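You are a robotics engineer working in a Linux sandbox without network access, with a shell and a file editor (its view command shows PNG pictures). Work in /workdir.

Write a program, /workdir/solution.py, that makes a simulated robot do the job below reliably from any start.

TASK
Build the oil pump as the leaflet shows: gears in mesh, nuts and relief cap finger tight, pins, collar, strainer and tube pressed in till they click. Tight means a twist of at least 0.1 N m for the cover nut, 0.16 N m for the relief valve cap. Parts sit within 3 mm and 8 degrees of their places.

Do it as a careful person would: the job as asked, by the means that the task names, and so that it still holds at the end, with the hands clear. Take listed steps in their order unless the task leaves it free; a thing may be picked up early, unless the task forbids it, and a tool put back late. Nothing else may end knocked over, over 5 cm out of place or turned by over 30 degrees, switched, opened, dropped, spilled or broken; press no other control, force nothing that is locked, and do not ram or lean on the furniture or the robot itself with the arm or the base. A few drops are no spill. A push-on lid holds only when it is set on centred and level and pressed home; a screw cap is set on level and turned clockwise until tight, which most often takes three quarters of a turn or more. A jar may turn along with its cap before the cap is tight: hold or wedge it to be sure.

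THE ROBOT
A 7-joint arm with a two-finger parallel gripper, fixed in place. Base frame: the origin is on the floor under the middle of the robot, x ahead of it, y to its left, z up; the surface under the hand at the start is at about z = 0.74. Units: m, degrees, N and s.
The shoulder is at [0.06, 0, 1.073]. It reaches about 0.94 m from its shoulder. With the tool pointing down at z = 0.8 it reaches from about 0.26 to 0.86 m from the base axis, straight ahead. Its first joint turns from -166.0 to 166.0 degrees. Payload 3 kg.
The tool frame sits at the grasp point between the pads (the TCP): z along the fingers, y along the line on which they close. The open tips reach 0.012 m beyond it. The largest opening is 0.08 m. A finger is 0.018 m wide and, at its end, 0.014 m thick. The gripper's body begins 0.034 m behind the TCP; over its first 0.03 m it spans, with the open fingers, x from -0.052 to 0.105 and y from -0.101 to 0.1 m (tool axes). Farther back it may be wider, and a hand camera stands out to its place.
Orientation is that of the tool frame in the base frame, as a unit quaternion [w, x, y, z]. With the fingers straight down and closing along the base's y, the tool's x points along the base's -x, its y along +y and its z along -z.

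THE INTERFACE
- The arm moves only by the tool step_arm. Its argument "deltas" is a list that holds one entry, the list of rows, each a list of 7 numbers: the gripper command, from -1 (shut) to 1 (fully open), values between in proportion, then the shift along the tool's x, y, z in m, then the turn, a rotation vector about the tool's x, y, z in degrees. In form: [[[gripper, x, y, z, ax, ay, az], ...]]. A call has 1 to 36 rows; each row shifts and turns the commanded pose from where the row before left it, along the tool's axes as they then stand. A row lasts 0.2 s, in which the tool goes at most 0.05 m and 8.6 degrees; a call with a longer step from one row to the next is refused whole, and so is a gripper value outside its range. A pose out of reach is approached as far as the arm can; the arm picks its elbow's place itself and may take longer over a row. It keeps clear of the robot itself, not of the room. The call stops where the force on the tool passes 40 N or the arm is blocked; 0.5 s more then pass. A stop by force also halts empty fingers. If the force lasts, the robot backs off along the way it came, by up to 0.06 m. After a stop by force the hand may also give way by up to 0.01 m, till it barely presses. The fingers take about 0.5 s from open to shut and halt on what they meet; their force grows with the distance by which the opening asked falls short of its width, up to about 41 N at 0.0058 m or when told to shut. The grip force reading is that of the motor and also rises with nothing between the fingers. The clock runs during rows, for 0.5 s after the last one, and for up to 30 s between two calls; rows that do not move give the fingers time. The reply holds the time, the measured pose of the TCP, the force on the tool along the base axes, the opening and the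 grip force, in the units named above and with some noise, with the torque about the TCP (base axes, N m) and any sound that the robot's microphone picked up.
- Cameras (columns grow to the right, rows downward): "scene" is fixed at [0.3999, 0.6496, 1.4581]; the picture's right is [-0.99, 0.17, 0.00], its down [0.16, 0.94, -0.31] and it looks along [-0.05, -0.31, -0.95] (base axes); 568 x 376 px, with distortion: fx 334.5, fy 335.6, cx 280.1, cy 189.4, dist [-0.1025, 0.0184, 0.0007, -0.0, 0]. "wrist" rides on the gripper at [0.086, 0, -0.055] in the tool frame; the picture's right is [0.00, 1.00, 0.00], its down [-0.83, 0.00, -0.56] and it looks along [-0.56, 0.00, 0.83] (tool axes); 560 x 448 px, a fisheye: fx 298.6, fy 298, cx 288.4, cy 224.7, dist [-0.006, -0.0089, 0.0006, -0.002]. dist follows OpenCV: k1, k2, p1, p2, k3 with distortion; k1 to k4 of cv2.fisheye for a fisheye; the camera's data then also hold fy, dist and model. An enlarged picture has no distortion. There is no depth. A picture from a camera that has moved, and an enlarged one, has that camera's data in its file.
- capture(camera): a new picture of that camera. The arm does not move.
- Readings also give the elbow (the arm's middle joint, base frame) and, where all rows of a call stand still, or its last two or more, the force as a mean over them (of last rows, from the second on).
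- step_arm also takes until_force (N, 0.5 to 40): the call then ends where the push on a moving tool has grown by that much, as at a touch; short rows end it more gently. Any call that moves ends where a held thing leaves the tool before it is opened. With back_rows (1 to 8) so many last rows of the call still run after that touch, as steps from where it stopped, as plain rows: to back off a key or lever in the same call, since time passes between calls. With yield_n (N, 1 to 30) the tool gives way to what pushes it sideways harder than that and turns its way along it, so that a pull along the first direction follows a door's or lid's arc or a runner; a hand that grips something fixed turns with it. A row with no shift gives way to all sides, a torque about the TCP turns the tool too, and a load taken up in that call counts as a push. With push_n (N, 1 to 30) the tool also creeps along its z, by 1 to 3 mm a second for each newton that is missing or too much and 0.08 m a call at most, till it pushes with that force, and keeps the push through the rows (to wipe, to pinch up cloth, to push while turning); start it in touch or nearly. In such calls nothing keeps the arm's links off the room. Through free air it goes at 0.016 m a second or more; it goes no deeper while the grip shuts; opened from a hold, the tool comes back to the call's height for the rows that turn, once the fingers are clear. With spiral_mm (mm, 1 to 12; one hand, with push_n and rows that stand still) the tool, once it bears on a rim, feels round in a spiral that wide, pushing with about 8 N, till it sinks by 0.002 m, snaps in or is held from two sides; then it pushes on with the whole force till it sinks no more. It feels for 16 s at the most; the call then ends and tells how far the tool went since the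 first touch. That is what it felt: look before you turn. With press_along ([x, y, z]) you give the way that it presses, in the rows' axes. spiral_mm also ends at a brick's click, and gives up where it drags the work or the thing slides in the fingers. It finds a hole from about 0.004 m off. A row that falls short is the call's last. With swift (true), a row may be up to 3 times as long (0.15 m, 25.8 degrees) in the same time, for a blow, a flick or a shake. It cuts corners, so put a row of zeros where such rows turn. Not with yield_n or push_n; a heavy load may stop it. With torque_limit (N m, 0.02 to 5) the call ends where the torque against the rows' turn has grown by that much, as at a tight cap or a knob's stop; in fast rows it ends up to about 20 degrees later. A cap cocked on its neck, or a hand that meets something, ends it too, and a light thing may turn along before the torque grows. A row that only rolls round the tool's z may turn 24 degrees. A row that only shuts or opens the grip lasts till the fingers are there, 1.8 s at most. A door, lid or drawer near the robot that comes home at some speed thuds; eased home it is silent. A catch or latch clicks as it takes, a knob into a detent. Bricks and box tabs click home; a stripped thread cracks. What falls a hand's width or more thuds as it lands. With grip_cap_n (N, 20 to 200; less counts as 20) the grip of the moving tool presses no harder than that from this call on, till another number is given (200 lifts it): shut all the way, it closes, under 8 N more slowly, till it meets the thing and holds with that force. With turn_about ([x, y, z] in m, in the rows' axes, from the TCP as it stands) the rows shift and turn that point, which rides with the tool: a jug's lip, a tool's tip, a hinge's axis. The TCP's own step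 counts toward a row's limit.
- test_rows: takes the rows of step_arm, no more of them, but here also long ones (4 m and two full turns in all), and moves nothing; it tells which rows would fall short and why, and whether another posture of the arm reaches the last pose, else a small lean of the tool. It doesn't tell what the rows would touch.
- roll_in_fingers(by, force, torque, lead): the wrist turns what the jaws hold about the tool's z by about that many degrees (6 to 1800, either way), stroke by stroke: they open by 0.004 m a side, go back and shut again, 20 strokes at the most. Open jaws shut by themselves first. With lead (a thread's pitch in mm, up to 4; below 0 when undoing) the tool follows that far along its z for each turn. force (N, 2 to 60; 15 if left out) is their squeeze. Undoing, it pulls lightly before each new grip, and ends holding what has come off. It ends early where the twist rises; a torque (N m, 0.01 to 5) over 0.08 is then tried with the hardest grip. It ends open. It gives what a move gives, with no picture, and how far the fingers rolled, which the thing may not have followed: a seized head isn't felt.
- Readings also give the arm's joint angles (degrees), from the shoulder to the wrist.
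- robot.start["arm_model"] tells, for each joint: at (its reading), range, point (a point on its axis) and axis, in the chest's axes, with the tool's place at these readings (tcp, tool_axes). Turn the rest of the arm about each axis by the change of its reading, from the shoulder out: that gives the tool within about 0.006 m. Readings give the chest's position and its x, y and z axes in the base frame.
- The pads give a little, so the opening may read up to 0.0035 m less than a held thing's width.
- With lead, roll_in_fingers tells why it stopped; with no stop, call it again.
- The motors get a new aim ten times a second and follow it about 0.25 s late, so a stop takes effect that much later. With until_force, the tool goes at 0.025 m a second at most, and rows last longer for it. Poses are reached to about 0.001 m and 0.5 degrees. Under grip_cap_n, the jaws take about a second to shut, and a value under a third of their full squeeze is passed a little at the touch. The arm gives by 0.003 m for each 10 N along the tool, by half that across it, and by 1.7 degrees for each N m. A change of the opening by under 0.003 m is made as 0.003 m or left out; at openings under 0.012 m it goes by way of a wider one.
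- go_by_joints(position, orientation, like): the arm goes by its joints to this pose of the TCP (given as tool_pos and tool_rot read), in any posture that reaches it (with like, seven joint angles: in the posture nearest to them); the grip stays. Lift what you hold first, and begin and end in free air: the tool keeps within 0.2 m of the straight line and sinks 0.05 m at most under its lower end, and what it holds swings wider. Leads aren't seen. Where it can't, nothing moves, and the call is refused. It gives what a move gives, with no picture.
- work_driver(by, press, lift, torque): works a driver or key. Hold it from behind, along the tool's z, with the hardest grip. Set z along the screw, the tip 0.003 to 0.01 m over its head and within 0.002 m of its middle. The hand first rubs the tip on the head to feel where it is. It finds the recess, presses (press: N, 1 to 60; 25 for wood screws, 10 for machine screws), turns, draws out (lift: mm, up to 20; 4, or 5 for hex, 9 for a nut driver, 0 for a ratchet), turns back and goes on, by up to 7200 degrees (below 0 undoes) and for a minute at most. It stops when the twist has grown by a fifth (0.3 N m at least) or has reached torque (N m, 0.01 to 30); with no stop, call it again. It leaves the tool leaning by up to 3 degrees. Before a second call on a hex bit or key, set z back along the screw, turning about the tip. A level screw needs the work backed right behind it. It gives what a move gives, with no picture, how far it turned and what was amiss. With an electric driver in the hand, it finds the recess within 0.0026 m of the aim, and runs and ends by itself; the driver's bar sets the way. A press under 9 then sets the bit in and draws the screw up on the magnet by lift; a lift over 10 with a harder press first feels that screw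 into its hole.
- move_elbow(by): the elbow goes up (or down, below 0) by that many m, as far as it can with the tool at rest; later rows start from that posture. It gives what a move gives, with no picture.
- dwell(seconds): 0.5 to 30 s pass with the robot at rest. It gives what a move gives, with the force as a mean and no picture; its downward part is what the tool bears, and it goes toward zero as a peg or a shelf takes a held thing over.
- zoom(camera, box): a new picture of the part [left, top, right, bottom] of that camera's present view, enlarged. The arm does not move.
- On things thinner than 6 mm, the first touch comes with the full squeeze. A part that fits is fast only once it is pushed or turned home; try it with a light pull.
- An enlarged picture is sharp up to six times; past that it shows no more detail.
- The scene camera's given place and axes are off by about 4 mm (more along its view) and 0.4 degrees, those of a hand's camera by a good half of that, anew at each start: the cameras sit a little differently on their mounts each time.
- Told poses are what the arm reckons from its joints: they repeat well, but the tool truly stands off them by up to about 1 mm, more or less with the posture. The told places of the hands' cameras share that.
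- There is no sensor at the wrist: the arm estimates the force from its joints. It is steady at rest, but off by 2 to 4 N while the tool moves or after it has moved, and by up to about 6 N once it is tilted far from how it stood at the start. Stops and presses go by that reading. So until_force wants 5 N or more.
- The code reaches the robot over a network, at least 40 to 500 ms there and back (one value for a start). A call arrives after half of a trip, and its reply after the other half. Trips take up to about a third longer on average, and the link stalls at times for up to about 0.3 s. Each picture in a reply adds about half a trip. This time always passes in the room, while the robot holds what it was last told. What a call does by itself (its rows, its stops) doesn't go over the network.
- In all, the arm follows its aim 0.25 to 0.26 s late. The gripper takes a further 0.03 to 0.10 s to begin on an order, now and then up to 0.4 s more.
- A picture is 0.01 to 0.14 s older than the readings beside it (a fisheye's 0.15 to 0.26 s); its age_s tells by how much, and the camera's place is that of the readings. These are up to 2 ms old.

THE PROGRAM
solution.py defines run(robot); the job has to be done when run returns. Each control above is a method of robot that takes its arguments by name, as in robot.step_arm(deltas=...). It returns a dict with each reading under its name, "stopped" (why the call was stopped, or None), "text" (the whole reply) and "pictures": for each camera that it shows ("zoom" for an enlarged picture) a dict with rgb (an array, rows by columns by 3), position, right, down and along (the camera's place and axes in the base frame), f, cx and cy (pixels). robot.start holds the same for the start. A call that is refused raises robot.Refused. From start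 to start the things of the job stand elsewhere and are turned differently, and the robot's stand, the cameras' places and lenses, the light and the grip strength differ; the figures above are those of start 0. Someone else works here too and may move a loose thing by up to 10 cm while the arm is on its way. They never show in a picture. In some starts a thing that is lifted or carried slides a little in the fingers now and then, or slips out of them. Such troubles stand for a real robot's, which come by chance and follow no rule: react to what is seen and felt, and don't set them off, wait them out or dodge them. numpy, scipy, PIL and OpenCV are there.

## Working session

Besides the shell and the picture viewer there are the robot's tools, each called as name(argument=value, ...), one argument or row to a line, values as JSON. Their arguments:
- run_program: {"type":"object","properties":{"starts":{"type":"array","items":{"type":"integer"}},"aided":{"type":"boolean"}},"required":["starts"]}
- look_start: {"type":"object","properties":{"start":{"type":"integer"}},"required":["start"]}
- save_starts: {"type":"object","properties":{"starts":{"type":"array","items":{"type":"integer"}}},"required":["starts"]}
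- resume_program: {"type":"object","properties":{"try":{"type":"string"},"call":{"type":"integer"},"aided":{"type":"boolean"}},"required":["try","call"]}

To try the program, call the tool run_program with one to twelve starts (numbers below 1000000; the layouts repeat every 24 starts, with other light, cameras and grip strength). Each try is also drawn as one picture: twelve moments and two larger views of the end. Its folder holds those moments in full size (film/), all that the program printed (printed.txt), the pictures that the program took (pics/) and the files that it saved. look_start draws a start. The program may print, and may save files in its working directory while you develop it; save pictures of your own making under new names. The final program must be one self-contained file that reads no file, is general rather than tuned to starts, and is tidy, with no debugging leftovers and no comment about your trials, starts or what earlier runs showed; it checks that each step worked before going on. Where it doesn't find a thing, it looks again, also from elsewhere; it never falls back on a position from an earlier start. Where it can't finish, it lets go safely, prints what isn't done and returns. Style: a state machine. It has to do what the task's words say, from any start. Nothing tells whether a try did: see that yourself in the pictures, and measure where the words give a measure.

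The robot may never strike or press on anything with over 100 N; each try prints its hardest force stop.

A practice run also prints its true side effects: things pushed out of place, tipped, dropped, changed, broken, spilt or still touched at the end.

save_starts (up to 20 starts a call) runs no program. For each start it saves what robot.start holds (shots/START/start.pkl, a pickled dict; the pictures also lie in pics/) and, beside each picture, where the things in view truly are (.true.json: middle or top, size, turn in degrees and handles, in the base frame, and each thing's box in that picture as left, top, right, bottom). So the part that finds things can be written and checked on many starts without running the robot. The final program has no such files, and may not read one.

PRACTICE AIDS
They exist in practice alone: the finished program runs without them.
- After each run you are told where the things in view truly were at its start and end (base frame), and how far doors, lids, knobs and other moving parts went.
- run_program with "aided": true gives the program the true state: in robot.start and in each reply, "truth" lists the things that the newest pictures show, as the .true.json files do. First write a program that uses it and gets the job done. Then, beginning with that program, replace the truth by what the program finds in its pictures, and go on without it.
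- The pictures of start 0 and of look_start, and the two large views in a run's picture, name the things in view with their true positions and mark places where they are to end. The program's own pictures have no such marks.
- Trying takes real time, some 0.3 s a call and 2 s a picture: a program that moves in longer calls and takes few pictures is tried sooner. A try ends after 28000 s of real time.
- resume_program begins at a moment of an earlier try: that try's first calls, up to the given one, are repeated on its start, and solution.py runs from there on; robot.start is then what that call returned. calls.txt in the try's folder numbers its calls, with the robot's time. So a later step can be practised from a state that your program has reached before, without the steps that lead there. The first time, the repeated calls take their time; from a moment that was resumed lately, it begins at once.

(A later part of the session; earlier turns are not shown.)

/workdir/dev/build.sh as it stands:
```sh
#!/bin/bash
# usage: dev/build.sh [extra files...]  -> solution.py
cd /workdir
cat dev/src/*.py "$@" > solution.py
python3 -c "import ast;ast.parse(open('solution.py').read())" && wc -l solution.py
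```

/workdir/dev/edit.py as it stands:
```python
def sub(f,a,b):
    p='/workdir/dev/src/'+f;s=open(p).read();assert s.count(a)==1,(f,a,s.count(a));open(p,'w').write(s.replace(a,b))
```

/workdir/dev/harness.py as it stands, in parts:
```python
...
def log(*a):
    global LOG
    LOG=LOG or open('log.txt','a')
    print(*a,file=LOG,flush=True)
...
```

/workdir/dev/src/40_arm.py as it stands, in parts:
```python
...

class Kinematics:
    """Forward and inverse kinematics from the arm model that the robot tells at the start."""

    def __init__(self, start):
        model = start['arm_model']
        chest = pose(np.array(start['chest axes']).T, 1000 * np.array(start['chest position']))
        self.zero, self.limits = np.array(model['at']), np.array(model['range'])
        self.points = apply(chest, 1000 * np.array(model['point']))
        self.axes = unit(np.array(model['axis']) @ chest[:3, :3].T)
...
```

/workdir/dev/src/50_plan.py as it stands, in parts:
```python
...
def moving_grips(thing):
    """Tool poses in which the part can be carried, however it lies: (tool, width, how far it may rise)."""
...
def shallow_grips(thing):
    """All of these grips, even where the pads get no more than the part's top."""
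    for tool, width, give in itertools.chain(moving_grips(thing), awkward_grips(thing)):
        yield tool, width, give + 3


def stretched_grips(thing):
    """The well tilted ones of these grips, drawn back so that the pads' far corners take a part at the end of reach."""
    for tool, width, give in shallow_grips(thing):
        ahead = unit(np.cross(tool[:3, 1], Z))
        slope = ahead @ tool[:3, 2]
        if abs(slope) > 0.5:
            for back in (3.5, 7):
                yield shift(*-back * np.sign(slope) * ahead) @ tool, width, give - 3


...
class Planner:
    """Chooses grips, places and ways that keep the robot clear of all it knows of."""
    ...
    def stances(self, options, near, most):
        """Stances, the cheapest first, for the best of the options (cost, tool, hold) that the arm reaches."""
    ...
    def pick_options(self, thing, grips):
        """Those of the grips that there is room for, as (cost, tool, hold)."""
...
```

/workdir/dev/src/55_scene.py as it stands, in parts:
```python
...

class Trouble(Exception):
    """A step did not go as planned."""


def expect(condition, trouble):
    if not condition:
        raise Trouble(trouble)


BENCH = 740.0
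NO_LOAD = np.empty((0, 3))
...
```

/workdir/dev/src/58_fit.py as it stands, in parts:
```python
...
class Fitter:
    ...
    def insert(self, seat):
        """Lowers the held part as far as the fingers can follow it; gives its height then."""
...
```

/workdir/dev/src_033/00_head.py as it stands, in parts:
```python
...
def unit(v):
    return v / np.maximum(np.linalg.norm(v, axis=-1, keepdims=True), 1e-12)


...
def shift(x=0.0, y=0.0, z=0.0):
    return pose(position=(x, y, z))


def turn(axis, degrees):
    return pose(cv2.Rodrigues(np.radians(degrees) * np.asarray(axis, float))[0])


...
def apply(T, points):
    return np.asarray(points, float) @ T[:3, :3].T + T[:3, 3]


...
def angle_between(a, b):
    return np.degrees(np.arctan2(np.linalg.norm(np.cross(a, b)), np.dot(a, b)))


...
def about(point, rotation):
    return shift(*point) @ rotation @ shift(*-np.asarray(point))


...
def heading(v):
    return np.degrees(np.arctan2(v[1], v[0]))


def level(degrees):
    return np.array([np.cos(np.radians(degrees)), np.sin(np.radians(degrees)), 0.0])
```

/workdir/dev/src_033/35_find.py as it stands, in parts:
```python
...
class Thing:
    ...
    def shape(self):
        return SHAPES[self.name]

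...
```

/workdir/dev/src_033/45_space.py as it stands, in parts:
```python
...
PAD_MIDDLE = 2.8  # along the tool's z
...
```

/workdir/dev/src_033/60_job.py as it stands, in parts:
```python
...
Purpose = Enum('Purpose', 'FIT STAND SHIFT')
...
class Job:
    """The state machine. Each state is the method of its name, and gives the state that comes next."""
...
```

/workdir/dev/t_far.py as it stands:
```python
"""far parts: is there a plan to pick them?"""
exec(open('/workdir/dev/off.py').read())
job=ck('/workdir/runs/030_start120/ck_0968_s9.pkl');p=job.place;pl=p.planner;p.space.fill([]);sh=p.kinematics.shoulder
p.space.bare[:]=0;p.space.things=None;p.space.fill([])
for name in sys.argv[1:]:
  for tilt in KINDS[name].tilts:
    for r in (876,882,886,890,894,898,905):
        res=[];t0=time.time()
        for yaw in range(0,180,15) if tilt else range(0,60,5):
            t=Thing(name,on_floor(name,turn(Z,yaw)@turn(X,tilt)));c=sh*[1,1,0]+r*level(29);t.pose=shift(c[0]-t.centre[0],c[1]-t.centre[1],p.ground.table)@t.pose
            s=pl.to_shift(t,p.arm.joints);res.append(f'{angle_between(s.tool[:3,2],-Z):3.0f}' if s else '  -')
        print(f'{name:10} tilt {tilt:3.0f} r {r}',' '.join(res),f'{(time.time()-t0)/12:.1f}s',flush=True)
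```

```bash
cd /workdir; python3 - <<'EOF'
import sys;sys.path.insert(0,'/workdir/dev')
from edit import sub
sub('50_plan.py','''    """The well tilted ones of these grips, drawn back so that the pads' far corners take a part at the end of reach."""
    for tool, width, give in shallow_grips(thing):
        ahead = unit(np.cross(tool[:3, 1], Z))
        slope = ahead @ tool[:3, 2]
        if abs(slope) > 0.5:
            for back in (3.5, 7):
                yield shift(*-back * np.sign(slope) * ahead) @ tool, width, give - 3
''','''    """For a part at the end of the reach: the most tilted grips, turned a little, and with the pads' far corners."""
    for tool, width, give in moving_grips(thing):
        if angle_between(tool[:3, 2], -Z) > 30:
            middle, ahead = apply(tool, [0, 0, PAD_MIDDLE]), level(heading(tool[:3, 2]))
            for skew, back in itertools.product((0, -10, 10, -20, 20), (3.5, 7)):
                yield about(middle, turn(Z, skew)) @ shift(*-back * ahead) @ tool, width + abs(skew) / 5, give
''')
blk='''class Trouble(Exception):
    """A step did not go as planned."""


def expect(condition, trouble):
    if not condition:
        raise Trouble(trouble)


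'''
sub('55_scene.py',blk,'')
sub('40_arm.py','class Kinematics:',blk+'class Kinematics:')
EOF
awk 'length>120' dev/src/*.py; head -12 dev/src/55_scene.py; cd /tmp; python3 /workdir/dev/t_far.py nut pin cap sprocket cover 'drive gear' strainer tube spindle | grep -v "r 876\|r 882\|r 886" | grep " -"
```

```text
# ---------------------------------------------------------------- moving about and looking

BENCH = 740.0
NO_LOAD = np.empty((0, 3))


class Workplace:
    """What is known of the bench, and the moves and looks that rest on it."""

    def __init__(self, arm):
nut        tilt   0 r 898   -   -   -   -   -   -   -   -   -   -   -   - 0.1s
nut        tilt   0 r 905   -   -   -   -   -   -   -   -   -   -   -   - 0.1s
nut        tilt 100 r 890  45  44  44  45   -  44  44  44  44  44  44   - 0.1s
nut        tilt 100 r 894  45  45  44  45   -   -  44  44  44  44   -   - 0.1s
nut        tilt 100 r 898   -   -   -   -   -   -   -   -   -   -   -   - 0.1s
nut        tilt 100 r 905   -   -   -   -   -   -   -   -   -   -   -   - 0.1s
nut        tilt 180 r 898   -   -   -   -   -   -   -   -   -   -   -   - 0.4s
nut        tilt 180 r 905   -   -   -   -   -   -   -   -   -   -   -   - 0.2s
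pin        tilt   0 r 898   -   -   -   -   -   -   -   -   -   -   -   - 0.3s
pin        tilt   0 r 905   -   -   -   -   -   -   -   -   -   -   -   - 0.2s
pin        tilt  90 r 894  44  45  45  44   -  44  44  44  44  44  44   - 0.1s
pin        tilt  90 r 898  44  44  44  44   -   -  44  44  44  44   -   - 0.2s
pin        tilt  90 r 905   -   -   -   -   -   -   -   -   -   -   -   - 0.1s
cap        tilt   0 r 898   -   -   -   -   -   -   -   -   -   -   -   - 0.1s
cap        tilt   0 r 905   -   -   -   -   -   -   -   -   -   -   -   - 0.1s
cap        tilt  90 r 898  44  44  44  44   -   -  44  44  44  44   -   - 0.3s
cap        tilt  90 r 905   -   -   -   -   -   -   -   -   -   -   -   - 0.2s
cap        tilt 180 r 898   -   -   -   -   -   -   -   -   -   -   -   - 0.2s
cap        tilt 180 r 905   -   -   -   -   -   -   -   -   -   -   -   - 0.1s
sprocket   tilt   0 r 898   -   -   -   -   -   -   -   -   -   -   -   - 0.5s
sprocket   tilt   0 r 905   -   -   -   -   -   -   -   -   -   -   -   - 0.4s
sprocket   tilt 180 r 898   -   -   -   -   -   -   -   -   -   -   -   - 0.8s
sprocket   tilt 180 r 905   -   -   -   -   -   -   -   -   -   -   -   - 0.6s
cover      tilt   0 r 898   -  44  44  44  44  44  44  44  44  44   -   - 0.1s
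cover      tilt   0 r 905   -   -   -   -   -   -   -   -   -   -   -   - 0.0s
drive gear tilt  31 r 894  35   -  46  49  46  45  45  45  45  45  45  39 0.1s
drive gear tilt  31 r 898   -   -  46  46  49  47  45  45  44  45  47  45 0.2s
drive gear tilt  31 r 905   -   -   -  46  46  45  45  45  45  45  45  45 0.2s
drive gear tilt  90 r 898   -  45  44  44  44  44  44  31  31  31  44  44 0.1s
drive gear tilt  90 r 905   -   -  44  44  44  44  44  31  31  31  45  44 0.2s
drive gear tilt 108 r 898  47  47  47  47   -  44  44  31  31  31  44  44 0.2s
drive gear tilt 108 r 905   -  47  44  47   -  44  44  31  31  31  31  41 0.2s
strainer   tilt  60 r 890  44   -   -   -   -  44  44  44  44  44  44  46 0.1s
strainer   tilt  60 r 894  44   -   -   -   -  44  44  44  44  44  44   - 0.1s
strainer   tilt  60 r 898  41   -   -   -   -   -  46  44  44  44  44   - 0.1s
strainer   tilt  60 r 905   -   -   -   -   -   -   -  44  44   -   -   - 0.1s
strainer   tilt  76 r 890  44   -   -   -   -  46  44  44  44  44  35  46 0.1s
strainer   tilt  76 r 894  33   -   -   -   -   -  44  44  44  44  44   - 0.1s
strainer   tilt  76 r 898  41   -   -   -   -   -  46  44  44  44   -   - 0.1s
strainer   tilt  76 r 905   -   -   -   -   -   -   -   -  44   -   -   - 0.1s
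tube       tilt  93 r 890  44  44  44  44  44   -  44  44   -   -   -  44 0.1s
tube       tilt  93 r 894  44  44  44  44   -   -   -  44   -   -   -   - 0.2s
tube       tilt  93 r 898  44  44  44  44   -   -   -   -   -   -   -   - 0.2s
tube       tilt  93 r 905   -   -   -   -   -   -   -   -   -   -   -   - 0.2s
spindle    tilt  90 r 894  44  44  44  44   -  44  44  31  31  31  31  44 0.2s
spindle    tilt  90 r 898  44  44  44  44   -  44  44  44  44  44  44   - 0.2s
spindle    tilt  90 r 905   -   -   -   -   -   -  44  44  44  44  44   - 0.2s
```

```bash
cd /workdir; cat > dev/far.py <<'EOF'

# ---- dev: fetches the far parts with the most stretched grips only
_ts=Planner.to_shift
def to_shift(self,thing,near):
    if np.hypot(*(thing.centre-self.kinematics.shoulder)[:2])>790:
        grips=list(stretched_grips(thing))[1::2]
        if thing.name=='nut': grips=[g for k,g in enumerate(grips) if k%5 in(3,4)]
        picks=self.stances(self.pick_options(thing,grips),near,16)
        if picks: log('NOTE stretched',thing.name,picks[0].hold.width,apply(picks[0].hold.pose,thing.shape.centre));return picks[0]
    return _ts(self,thing,near)
Planner.to_shift=to_shift
def options(self):
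    far=[p for p in self.place.loose if np.hypot(*(p.centre-self.arm.kinematics.shoulder)[:2])>790]
    if not far: log('NOTE no far parts left');raise SystemExit
    for p in far: yield p,Purpose.SHIFT
Job.options=options
_run=run
def run(robot):
    try: _run(robot)
    except SystemExit: pass
EOF
dev/build.sh dev/harness.py dev/joblog.py dev/far.py
```

```text
2745 solution.py
```

run_program(
  starts=[37,39,27,35],
  aided=true,
)

```text
start 37: the program ran to its end; ended at 174 s after 111 calls; force stops 0; side effects: none; picture: runs/034_start37/film.png
truly, at the start (base frame, m): oil pump body middle [0.405, 0.522, 0.774], turned 38.0 degrees; idler gear middle [0.1, 0.583, 0.752], turned -48.0 degrees; drive gear middle [0.156, 0.533, 0.785], turned -75.0 degrees; pump cover middle [0.5, 0.257, 0.753], turned 124.0 degrees; relief plunger middle [0.38, 0.681, 0.751], turned 123.0 degrees; relief spring middle [0.291, 0.593, 0.755], turned -171.0 degrees; drive sprocket middle [0.713, 0.228, 0.748], turned 174.0 degrees; idler spindle middle [0.447, 0.733, 0.747], turned -157.0 degrees; dowel pin middle [0.257, 0.559, 0.746], turned -112.0 degrees; dowel pin middle [0.014, 0.675, 0.746], turned -9.0 degrees; cover nut middle [0.301, 0.364, 0.746], turned 178.0 degrees; cover nut middle [0.239, 0.429, 0.746], turned 72.0 degrees; cover nut middle [0.427, 0.332, 0.746], turned 128.0 degrees; relief valve cap middle [0.224, 0.494, 0.752], turned 32.0 degrees; retaining collar middle [0.344, 0.394, 0.746], turned 56.0 degrees; pickup strainer middle [0.582, 0.583, 0.76], turned 4.0 degrees
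truly, at the end (base frame, m): oil pump body middle [0.405, 0.522, 0.774], turned 38.0 degrees; idler gear middle [0.1, 0.583, 0.752], turned -48.0 degrees; drive gear middle [0.156, 0.533, 0.785], turned -75.0 degrees; pump cover middle [0.5, 0.257, 0.753], turned 124.0 degrees; relief plunger middle [0.38, 0.681, 0.751], turned 123.0 degrees; relief spring middle [0.291, 0.593, 0.755], turned -171.0 degrees; drive sprocket middle [0.713, 0.228, 0.748], turned 174.0 degrees; idler spindle middle [0.37, 0.332, 0.747], turned -137.0 degrees; dowel pin middle [0.257, 0.559, 0.746], turned -112.0 degrees; dowel pin middle [0.014, 0.675, 0.746], turned -9.0 degrees; cover nut middle [0.755, 0.156, 0.746], turned 57.0 degrees; cover nut middle [0.301, 0.364, 0.746], turned 178.0 degrees; cover nut middle [0.239, 0.429, 0.746], turned 72.0 degrees; cover nut middle [0.427, 0.332, 0.746], turned 128.0 degrees; relief valve cap middle [0.224, 0.494, 0.752], turned 32.0 degrees; retaining collar middle [0.344, 0.394, 0.746], turned 56.0 degrees

start 39: the program ran to its end; ended at 190 s after 107 calls; force stops 0; side effects: none; picture: runs/034_start39/film.png
truly, at the start (base frame, m): oil pump body middle [0.539, 0.426, 0.774], turned 135.0 degrees; idler gear middle [0.295, 0.517, 0.76], turned -150.0 degrees; drive gear middle [0.314, 0.349, 0.785], turned -130.0 degrees; pump cover middle [0.549, 0.15, 0.753], turned -32.0 degrees; relief plunger middle [0.442, 0.775, 0.751], turned 31.0 degrees; relief spring middle [0.389, 0.472, 0.755], turned 170.0 degrees; drive sprocket middle [0.699, 0.378, 0.753], turned -64.0 degrees; idler spindle middle [0.09, 0.62, 0.747], turned -54.0 degrees; dowel pin middle [0.46, 0.608, 0.746], turned 160.0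 degrees; cover nut middle [0.689, 0.038, 0.746], turned 64.0 degrees; cover nut middle [0.45, 0.339, 0.746], turned -77.0 degrees; cover nut middle [0.796, 0.118, 0.746], turned 26.0 degrees; cover nut middle [0.467, 0.252, 0.746], turned 71.0 degrees; relief valve cap middle [0.373, 0.692, 0.752], turned -151.0 degrees; retaining collar middle [0.602, 0.222, 0.754], turned 66.0 degrees; pickup strainer middle [0.879, 0.358, 0.76], turned 43.0 degrees
truly, at the end (base frame, m): oil pump body middle [0.539, 0.426, 0.774], turned 135.0 degrees; idler gear middle [0.295, 0.517, 0.76], turned -150.0 degrees; drive gear middle [0.314, 0.349, 0.785], turned -130.0 degrees; pump cover middle [0.549, 0.15, 0.753], turned -32.0 degrees; relief plunger middle [0.142, 0.7, 0.751], turned 50.0 degrees; relief spring middle [0.389, 0.472, 0.755], turned 170.0 degrees; drive sprocket middle [0.699, 0.378, 0.753], turned -64.0 degrees; idler spindle middle [0.09, 0.62, 0.747], turned -54.0 degrees; dowel pin middle [0.05, 0.623, 0.746], turned -16.0 degrees; dowel pin middle [0.46, 0.608, 0.746], turned 160.0 degrees; cover nut middle [0.689, 0.038, 0.746], turned 64.0 degrees; cover nut middle [0.796, 0.118, 0.746], turned 26.0 degrees; cover nut middle [0.467, 0.252, 0.746], turned 71.0 degrees; relief valve cap middle [0.373, 0.692, 0.752], turned -151.0 degrees; retaining collar middle [0.602, 0.222, 0.754], turned 66.0 degrees; pickup strainer middle [0.757, 0.056, 0.76], turned 10.0 degrees

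start 27: the program ran to its end; ended at 176 s after 107 calls; force stops 0; side effects: none; picture: runs/034_start27/film.png
truly, at the start (base frame, m): oil pump body middle [0.389, 0.438, 0.774], turned 44.0 degrees; idler gear middle [0.049, 0.716, 0.752], turned 111.0 degrees; drive gear middle [0.418, 0.69, 0.785], turned 101.0 degrees; pump cover middle [0.455, 0.228, 0.753], turned 3.0 degrees; relief plunger middle [0.16, 0.466, 0.751], turned 52.0 degrees; relief spring middle [0.328, 0.716, 0.755], turned -170.0 degrees; drive sprocket middle [0.801, 0.422, 0.748], turned 118.0 degrees; idler spindle middle [0.309, 0.537, 0.747], turned -63.0 degrees; dowel pin middle [0.268, 0.488, 0.746], turned 164.0 degrees; dowel pin middle [0.036, 0.607, 0.746], turned -154.0 degrees; cover nut middle [0.592, 0.287, 0.754], turned 33.0 degrees; cover nut middle [0.618, 0.376, 0.754], turned 31.0 degrees; cover nut middle [0.71, 0.532, 0.746], turned 124.0 degrees; cover nut middle [0.679, 0.323, 0.754], turned 148.0 degrees; relief valve cap middle [0.094, 0.531, 0.752], turned 95.0 degrees; retaining collar middle [0.548, 0.107, 0.746], turned -172.0 degrees
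truly, at the end (base frame, m): oil pump body middle [0.389, 0.438, 0.774], turned 44.0 degrees; idler gear middle [0.049, 0.716, 0.752], turned 111.0 degrees; drive gear middle [0.418, 0.69, 0.785], turned 101.0 degrees; pump cover middle [0.455, 0.228, 0.753], turned 3.0 degrees; relief plunger middle [0.16, 0.466, 0.751], turned 52.0 degrees; relief spring middle [0.328, 0.716, 0.755], turned -170.0 degrees; idler spindle middle [0.309, 0.537, 0.747], turned -63.0 degrees; dowel pin middle [0.268, 0.488, 0.746], turned 164.0 degrees; dowel pin middle [0.036, 0.607, 0.746], turned -154.0 degrees; cover nut middle [0.592, 0.287, 0.754], turned 33.0 degrees; cover nut middle [0.618, 0.376, 0.754], turned 31.0 degrees; cover nut middle [0.507, 0.559, 0.746], turned -156.0 degrees; cover nut middle [0.679, 0.323, 0.754], turned 148.0 degrees; relief valve cap middle [0.094, 0.531, 0.752], turned 95.0 degrees; retaining collar middle [0.548, 0.107, 0.746], turned -172.0 degrees; pickup strainer middle [0.652, 0.116, 0.76], turned -25.0 degrees

start 35: the program ran to its end; ended at 219 s after 152 calls; force stops 0; side effects: none; picture: runs/034_start35/film.png
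truly, at the start (base frame, m): oil pump body middle [0.443, 0.598, 0.774], turned 46.0 degrees; idler gear middle [0.108, 0.567, 0.752], turned -89.0 degrees; drive gear middle [0.341, 0.783, 0.785], turned -171.0 degrees; pump cover middle [0.488, 0.254, 0.753], turned 82.0 degrees; relief plunger middle [0.183, 0.754, 0.759], turned 135.0 degrees; relief spring middle [0.36, 0.443, 0.755], turned 160.0 degrees; drive sprocket middle [0.647, 0.127, 0.748], turned -148.0 degrees; idler spindle middle [0.271, 0.828, 0.751], turned 45.0 degrees; dowel pin middle [0.24, 0.546, 0.746], turned -53.0 degrees; dowel pin middle [0.29, 0.644, 0.754], turned 32.0 degrees; cover nut middle [0.407, 0.728, 0.746], turned 151.0 degrees; cover nut middle [0.344, 0.528, 0.746], turned -148.0 degrees; cover nut middle [0.292, 0.48, 0.746], turned 88.0 degrees; cover nut middle [0.79, 0.415, 0.746], turned -162.0 degrees; relief valve cap middle [0.269, 0.385, 0.752], turned -59.0 degrees; retaining collar middle [0.708, 0.212, 0.746], turned 52.0 degrees
truly, at the end (base frame, m): oil pump body middle [0.443, 0.598, 0.774], turned 46.0 degrees; drive gear middle [0.241, 0.482, 0.785], turned -130.0 degrees; pump cover middle [0.488, 0.254, 0.753], turned 82.0 degrees; relief spring middle [0.36, 0.443, 0.755], turned 160.0 degrees; drive sprocket middle [0.647, 0.127, 0.748], turned -148.0 degrees; idler spindle middle [0.296, 0.579, 0.747], turned 38.0 degrees; cover nut middle [0.583, 0.253, 0.746], turned 149.0 degrees; cover nut middle [0.74, 0.165, 0.746], turned -145.0 degrees; relief valve cap middle [0.269, 0.385, 0.752], turned -59.0 degrees; retaining collar middle [0.708, 0.212, 0.746], turned 52.0 degrees; pickup strainer middle [0.401, 0.382, 0.76], turned -175.0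 degrees; outlet tube middle [0.56, 0.399, 0.759], turned 64.0 degrees; pump kit board middle [0.615, 0.389, 0.752], turned -45.0 degrees; towel tray middle [0.962, -0.134, 0.752], turned -45.0 degrees; orange towel middle [1.13, 0.056, 0.757], its own corners [[1.099, 0.032, 0.742], [1.156, -0.047, 0.768], [1.15, 0.142, 0.753], [1.013, 0.16, 0.741]], 36% lying open
```

```bash
cd /workdir; for n in 37 39 27 35; do echo == $n; grep -v "^      " runs/034_start$n/log.txt | grep "NOTE\|inspect\|TROUBLE\|CRASH\|stopped\|grasp\|search" | sed 's/centre in tool.*world//' | cut -c1-210; done
```

```text
== 37
NOTE stretched spindle 54.0 [-1.83 -1.72  9.62]
NOTE stretched spindle 54.0 [-1.79 -1.71  9.57]
 inspect spindle support 0.6819347632785339 moved [0.22 0.67 0.32] turned [ 0.18 -2.22  0.08]  [446.57 731.46 777.51] lean 90.6 truth [448. 731. 776.] yaw 17.0 tilt 90 {'foot_top_z': [0.769, 0.784]}
[75 t125] step 0 grasp -> SET_DOWN cpu 0.3 
 inspect spindle support 0.7145250642959511 moved [0.   0.13 0.  ] turned [-0.3   2.3   0.18]  [370.23 331.87 773.68] lean 89.7 truth [370. 333. 772.] yaw -148.0 tilt 90 {'foot_top_z': [0.765, 0.78]}
NOTE stretched nut 17.0 [-1.39 -0.02 14.33]
NOTE stretched nut 17.0 [-1.45  0.   14.27]
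 inspect nut support 0.8111687493342201 moved [3.1  0.25 0.97] turned [-0.13  0.72 -0.27]  [830.88 432.08 778.73] lean 0.6 truth [832. 433. 777.] yaw 117.0 tilt 1 {'foot_top_z': [0.77, 0.783]}
[100 t160] step 0 grasp -> SET_DOWN cpu 0.3 
 inspect nut support 0.8379665065986143 moved [ 0.01  0.01 -0.01] turned [ 0.21 -0.25  0.  ]  [753.83 155.57 772.4 ] lean 0.4 truth [755. 156. 770.] yaw 57.0 tilt 1 {'foot_top_z': [0.764, 0.776]}
NOTE no far parts left
== 39
NOTE stretched strainer 60.0 [ 25.   -10.31  28.93]
NOTE stretched strainer 60.0 [ 24.4  -10.24  29.44]
 inspect strainer support 0.414581207229742 moved [-2.15 -0.39 -0.76] turned [ 0.16 -4.81 -0.48]  [877.18 357.77 790.14] lean 69.7 truth [879. 358. 790.] yaw 40.0 tilt 76 {'foot_top_z': [0.752, 0.827]}
[72 t139] step 0 grasp -> SET_DOWN cpu 0.4 
 inspect strainer support 0.8545131215796548 moved [ 1.72 -0.95  1.36] turned [-0.47  5.8   0.75]  [756.91  60.6  789.14] lean 75.2 truth [757.  60. 788.] yaw 40.0 tilt 75 {'foot_top_z': [0.751, 0.826]}
NOTE stretched plunger 18.0 [ 0.96  0.03 14.03]
NOTE stretched plunger 16.0 [ 0.85 -0.04 13.95]
 inspect plunger support 0.8914190389136712 moved [-0.21  0.16 -0.22] turned [-0.42  0.43 -0.78]  [441.08 776.09 781.77] lean 0.5 truth [441. 775. 781.] yaw 30.0 tilt 1 {'foot_top_z': [0.77, 0.792]}
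[97 t176] step 0 grasp -> SET_DOWN cpu 0.3 
 inspect plunger support 0.9023427194607128 moved [0.01 0.04 0.03] turned [-0.01  0.03 -0.1 ]  [142.03 700.42 777.31] lean 0.7 truth [142. 700. 776.] yaw 50.0 tilt 1 {'foot_top_z': [0.765, 0.787]}
NOTE no far parts left
== 27
NOTE stretched sprocket 28.0 [-0.21  0.03 15.9 ]
NOTE stretched sprocket 32.0 [-0.29  0.02 15.95]
 inspect sprocket support 0.8325926906930063 moved [-0.33  0.08 -0.41] turned [-10.39   0.35 -17.13]  [799.75 421.64 779.41] lean 0.6 truth [801. 422. 778.] yaw 118.0 tilt 0 {'foot_top_z': [0.77, 0.787]}
[75 t133] step 0 grasp -> SET_DOWN cpu 0.4 
 inspect sprocket support 0.8148230802578108 moved [0.04 0.01 0.05] turned [-0.02  0.05  0.02]  [750.42 197.27 774.65] lean 0.8 truth [751. 198. 774.] yaw 138.0 tilt 0 {'foot_top_z': [0.765, 0.783]}
   [83 t144.9] step_arm 6 {'until_force': 5} p [747.7 189.2 763.3] F [2.6 0.7 0. ] M [-0.19  0.11  0.01] w 27.0 g 34 stopped in row 6: the force on the tool changed by as much as was asked; the commanded pos 
NOTE stretched nut 17.0 [-1.48  0.04 14.04]
NOTE stretched nut 17.0 [-1.43  0.05 14.01]
 inspect nut support 0.9265508437216095 moved [ 0.09  0.   -0.6 ] turned [ 0.28  0.71 -0.04]  [709.38 532.04 777.77] lean 0.8 truth [710. 532. 777.] yaw 124.0 tilt 0 {'foot_top_z': [0.771, 0.783]}
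[96 t162] step 0 grasp -> SET_DOWN cpu 0.3 
 inspect nut support 0.9305332648980836 moved [ 2.96 -0.01 -2.32] turned [ 0.33  1.5  -0.2 ]  [512.42 555.39 771.87] lean 2.1 truth [510. 557. 770.] yaw -156.0 tilt 0 {'foot_top_z': [0.764, 0.776]}
NOTE no far parts left
== 35
NOTE stretched drive gear 16.0 [ 5.55 -0.02 25.91]
NOTE stretched drive gear 16.0 [ 5.63  0.03 25.87]
 inspect drive gear support 0.7281585923850273 moved [-0.31 -0.03 -0.32] turned [-0.19  0.16 -0.21]  [342.53 782.04 816.15] lean 0.2 truth [341. 783. 814.] yaw -170.0 tilt 0 {'foot_top_z': [0.77, 0.859]}
[75 t126] step 0 grasp -> SET_DOWN cpu 0.4 
 inspect drive gear support 0.7700992118047822 moved [0.02 0.14 0.02] turned [-0.04 -0.82 -0.1 ]  [242.77 481.75 811.77] lean 0.6 truth [241. 483. 810.] yaw -130.0 tilt 0 {'foot_top_z': [0.765, 0.855]}
   [84 t137.9] step_arm 6 {'until_force': 5} p [250.1 479.  810.6] F [ 1.9  1.  -4. ] M [-0.23  0.27  0.01] w 13.0 g 28 stopped in row 6: the force on the tool changed by as much as was asked; the commanded pos
NOTE stretched spindle 14.0 [1.02 0.   6.41]
NOTE stretched spindle 14.0 [ 1.05 -0.    6.36]
 inspect spindle support 0.845294043607716 moved [0.06 0.1  0.12] turned [ 0.05 -2.18 -0.15]  [272.48 827.08 782.06] lean 78.2 truth [271. 828. 781.] yaw 57.0 tilt 80 {'foot_top_z': [0.769, 0.792]}
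[97 t153] step 0 grasp -> SET_DOWN cpu 0.3 
 inspect spindle support 0.8054008796765983 moved [ 0.01 -0.01  0.02] turned [-0.13  1.21  0.27]  [297.5  576.62 779.45] lean 79.3 truth [296. 577. 778.] yaw -43.0 tilt 79 {'foot_top_z': [0.767, 0.79]}
 inspect nut support 0.8123901628391502 moved [ 0.83  0.78 -1.02] turned [-0.9  -0.17 -0.08]  [408.66 727.3  777.74] lean 1.0 truth [408. 729. 776.] yaw 149.0 tilt 6 {'foot_top_z': [0.769, 0.783]}
[120 t182] step 0 grasp -> SET_DOWN cpu 0.4 
 inspect nut support 0.8933023922209927 moved [0.04 0.35 0.05] turned [-2.38  0.32 -0.28]  [584.1  251.33 772.77] lean 3.2 truth [583. 253. 771.] yaw 149.0 tilt 6 {'foot_top_z': [0.764, 0.779]}
NOTE stretched nut 17.0 [-1.38  0.01 14.34]
NOTE stretched nut 17.0 [-1.36  0.03 14.36]
 inspect nut support 0.8321066361516865 moved [2.84 0.09 0.52] turned [ 0.45 -0.01  0.9 ]  [791.88 416.35 778.22] lean 0.7 truth [791. 418. 776.] yaw -146.0 tilt 1 {'foot_top_z': [0.77, 0.782]}
[142 t208] step 0 grasp -> SET_DOWN cpu 0.4 
 inspect nut support 0.8366298448760133 moved [-0.03  0.01 -0.04] turned [ 0.08 -0.13 -0.01]  [740.39 163.35 772.7 ] lean 1.0 truth [739. 165. 770.] yaw -146.0 tilt 1 {'foot_top_z': [0.764, 0.777]}
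NOTE no far parts left
```

```bash
cd /workdir; dev/build.sh; grep -n -i "start [0-9]\|trial\|earlier\|debug\|TODO\|run [0-9]\|truth\|open(" solution.py; grep -n "print(" solution.py; python3 - <<'EOF'
import ast,re,collections
src=open('solution.py').read();t=ast.parse(src)
names=collections.Counter(re.findall(r'[A-Za-z_]\w*',src))
defs=[n.name for n in ast.walk(t) if isinstance(n,(ast.FunctionDef,ast.ClassDef))]+[x.id for n in t.body if isinstance(n,ast.Assign) for tg in n.targets for x in ast.walk(tg) if isinstance(x,ast.Name)]
print('unused:',[d for d in defs if names[d]<2 and not d.startswith('__')])
for n in ast.walk(t):
    if isinstance(n,ast.FunctionDef):
        st={x.id for x in ast.walk(n) if isinstance(x,ast.Name) and isinstance(x.ctx,ast.Store)}|{a.arg for a in n.args.args}
        ld={x.id for x in ast.walk(n) if isinstance(x,ast.Name) and isinstance(x.ctx,ast.Load)}
        u=st-ld-{'_','self'}
        if u: print(n.name,u)
print([a.asname or a.name for n in t.body if isinstance(n,(ast.Import,ast.ImportFrom)) for a in n.names if names[a.asname or a.name]<2])
EOF
grep -n "^ *# \|  # " solution.py | grep -v -- "-----" | cut -c1-170; diff -r dev/src_033 dev/src
```

```text
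2596 solution.py
2379:            print(f'{state.name}: {trouble}')
2587:        print('Not done: ' + ', '.join(self.needed) if self.remaining else 'The pump is built.')
unused: ['choose', 'approach', 'align', 'check', 'recover', 'finish']
[]
242:# Places in the body's frame: origin on the table under the gear housing, x along it, relief valve at -x, +y.
251:PAD_GAP = 40.0  # the opening at which the pads are looked at
302:# The spacing of edge samples and the size of voxels, where they differ from those of the small parts.
307:# Turns after which a part looks nearly the same, and the detail that tells them apart.
317:    shade: tuple = (-9, 9)      # range of its log brightness over the mat's
318:    period: float = 0           # the turn about its axis after which it looks the same; 0 if round
319:    tilts: tuple = (0,)         # angles between its axis and the vertical in which it may rest
320:    reversible: bool = False    # whether both ends are alike
321:    ragged: bool = False        # whether its outline follows its model only roughly
343:# Hues as logs of red over green and of blue over green, taken from the mat's.
346:HIGHLIGHTS = {'black': 'grey', 'copper': 'glare', 'gold': 'glare'}  # how they look on parts of these colours
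352:    torque: float   # in N m, with a margin over what counts as tight
353:    grip: float     # height of the TCP over the part's foot while it is turned
362:    entry: float    # where it first meets its hole or its stud
363:    held_to: float  # how far down it has to be brought, at the least, before the hand may let go
364:    bite: float     # how much of it the pads take
368:    slack: float = 1.5  # by how much its reckoned height may miss held_to
408:    mat: np.ndarray = None      # the mat's hue as this camera sees it
418:    GRADE = 1e-4    # the step in which the logs of its colours are kept
479:        if colour in ('black', 'copper'):  # blur gives their borders to other hues
697:    # The unknowns: the body's motion, the camera's, and a small offset of each view's own.
1402:PAD_MIDDLE = 2.8  # along the tool's z
1410:TIGHT, WIDE, LOOSE = 2, 8, 25  # sideways gaps to keep: for fingers, for the hand, and on the way
1484:    period: float = 0       # the directions come that many degrees apart; any will do if 0
1486:    least_lean: float = 0   # it serves only while the part leans that much or more
1489:# The first band of each part is the one by which it is fitted.
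1505:# For parts that lie: where their end faces are, and how far above the axis the pads take them.
1672:        self.failed = []    # tool poses of picks and moves that came to nothing
1851:        self.furniture = []     # the leaflet and the boards
1852:        self.loose = []         # the parts that lie about
1853:        self.fitted = []        # the parts on the pump, with their poses in the body's frame
1854:        self.ruled_out = []     # finds that a closer look did not bear out
2154:        # One picture tells distance poorly, so a small change along the line of sight is mostly left out.
2199:FINGERTIPS = 12.0   # how far they reach beyond the TCP
2200:FIRM = 33.0         # a push that takes any press fit home
2353:PATIENCE = 36   # picks, searches and setbacks that one step may take
2364:        self.part = self.purpose = self.pick = None     # the part in work, what for it is picked up, and how
2365:        self.last_seen = None                           # where a part went missing
2366:        self.efforts = Counter()                        # what the present step has taken so far
2367:        self.height = None                              # the part's height on its seat, once it is left there
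2368:        self.fast = False                               # whether it has clicked or come up tight
diff -r dev/src_033/25_seats.py dev/src/25_seats.py
21a22
>     slack: float = 1.5  # by how much its reckoned height may miss held_to
43c44
<     *[Seat('nut', at, 53.8, STUD_TOP, 60.5, 9, thread=Thread(1.25, 0.15, 15)) for at in STUDS],
---
>     *[Seat('nut', at, 53.8, STUD_TOP, 60.5, 9, thread=Thread(1.25, 0.15, 15), slack=3.5) for at in STUDS],
diff -r dev/src_033/40_arm.py dev/src/40_arm.py
4a5,13
> class Trouble(Exception):
>     """A step did not go as planned."""
> 
> 
> def expect(condition, trouble):
>     if not condition:
>         raise Trouble(trouble)
> 
> 
99c108
<         self.opening = 1000 * reply['opening']
---
>         self.opening, self.stopped = 1000 * reply['opening'], reply.get('stopped')
148a158,160
> 
>     def expect_arrival(self, arrived):
>         expect(arrived, f'the arm did not get there ({self.stopped})')
diff -r dev/src_033/50_plan.py dev/src/50_plan.py
152a153,161
> def stretched_grips(thing):
>     """For a part at the end of the reach: the most tilted grips, turned a little, and with the pads' far corners."""
>     for tool, width, give in moving_grips(thing):
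>         if angle_between(tool[:3, 2], -Z) > 30:
>             middle, ahead = apply(tool, [0, 0, PAD_MIDDLE]), level(heading(tool[:3, 2]))
>             for skew, back in itertools.product((0, -10, 10, -20, 20), (3.5, 7)):
>                 yield about(middle, turn(Z, skew)) @ shift(*-back * ahead) @ tool, width + abs(skew) / 5, give
> 
> 
302c311
<         for grips in (moving_grips, awkward_grips, shallow_grips):
---
>         for grips in (moving_grips, awkward_grips, shallow_grips, stretched_grips):
diff -r dev/src_033/55_scene.py dev/src/55_scene.py
5,13d4
< class Trouble(Exception):
<     """A step did not go as planned."""
< 
< 
< def expect(condition, trouble):
<     if not condition:
<         raise Trouble(trouble)
< 
< 
57c48
<                 expect(arm.move(first), 'the arm was stopped on its way')
---
>                 arm.expect_arrival(arm.move(first))
66,67c57,58
<             expect(all(map(arm.jump, stops, way)), 'the arm was stopped on its way')
<         expect(arm.move(tool), 'the arm was stopped on its way')
---
>             arm.expect_arrival(all(map(arm.jump, stops, way)))
>         arm.expect_arrival(arm.move(tool))
diff -r dev/src_033/58_fit.py dev/src/58_fit.py
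70c70
<             if self.height() > seat.held_to + 1.5:
---
>             if self.height() > seat.held_to + seat.slack:
74c74
<         if self.height() > seat.held_to + 1.5:
---
>         if self.height() > seat.held_to + seat.slack:
```

```bash
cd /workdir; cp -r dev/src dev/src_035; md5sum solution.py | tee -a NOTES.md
```

```text
8260a999e1ca87e1101d20f66f194a2c  solution.py
```

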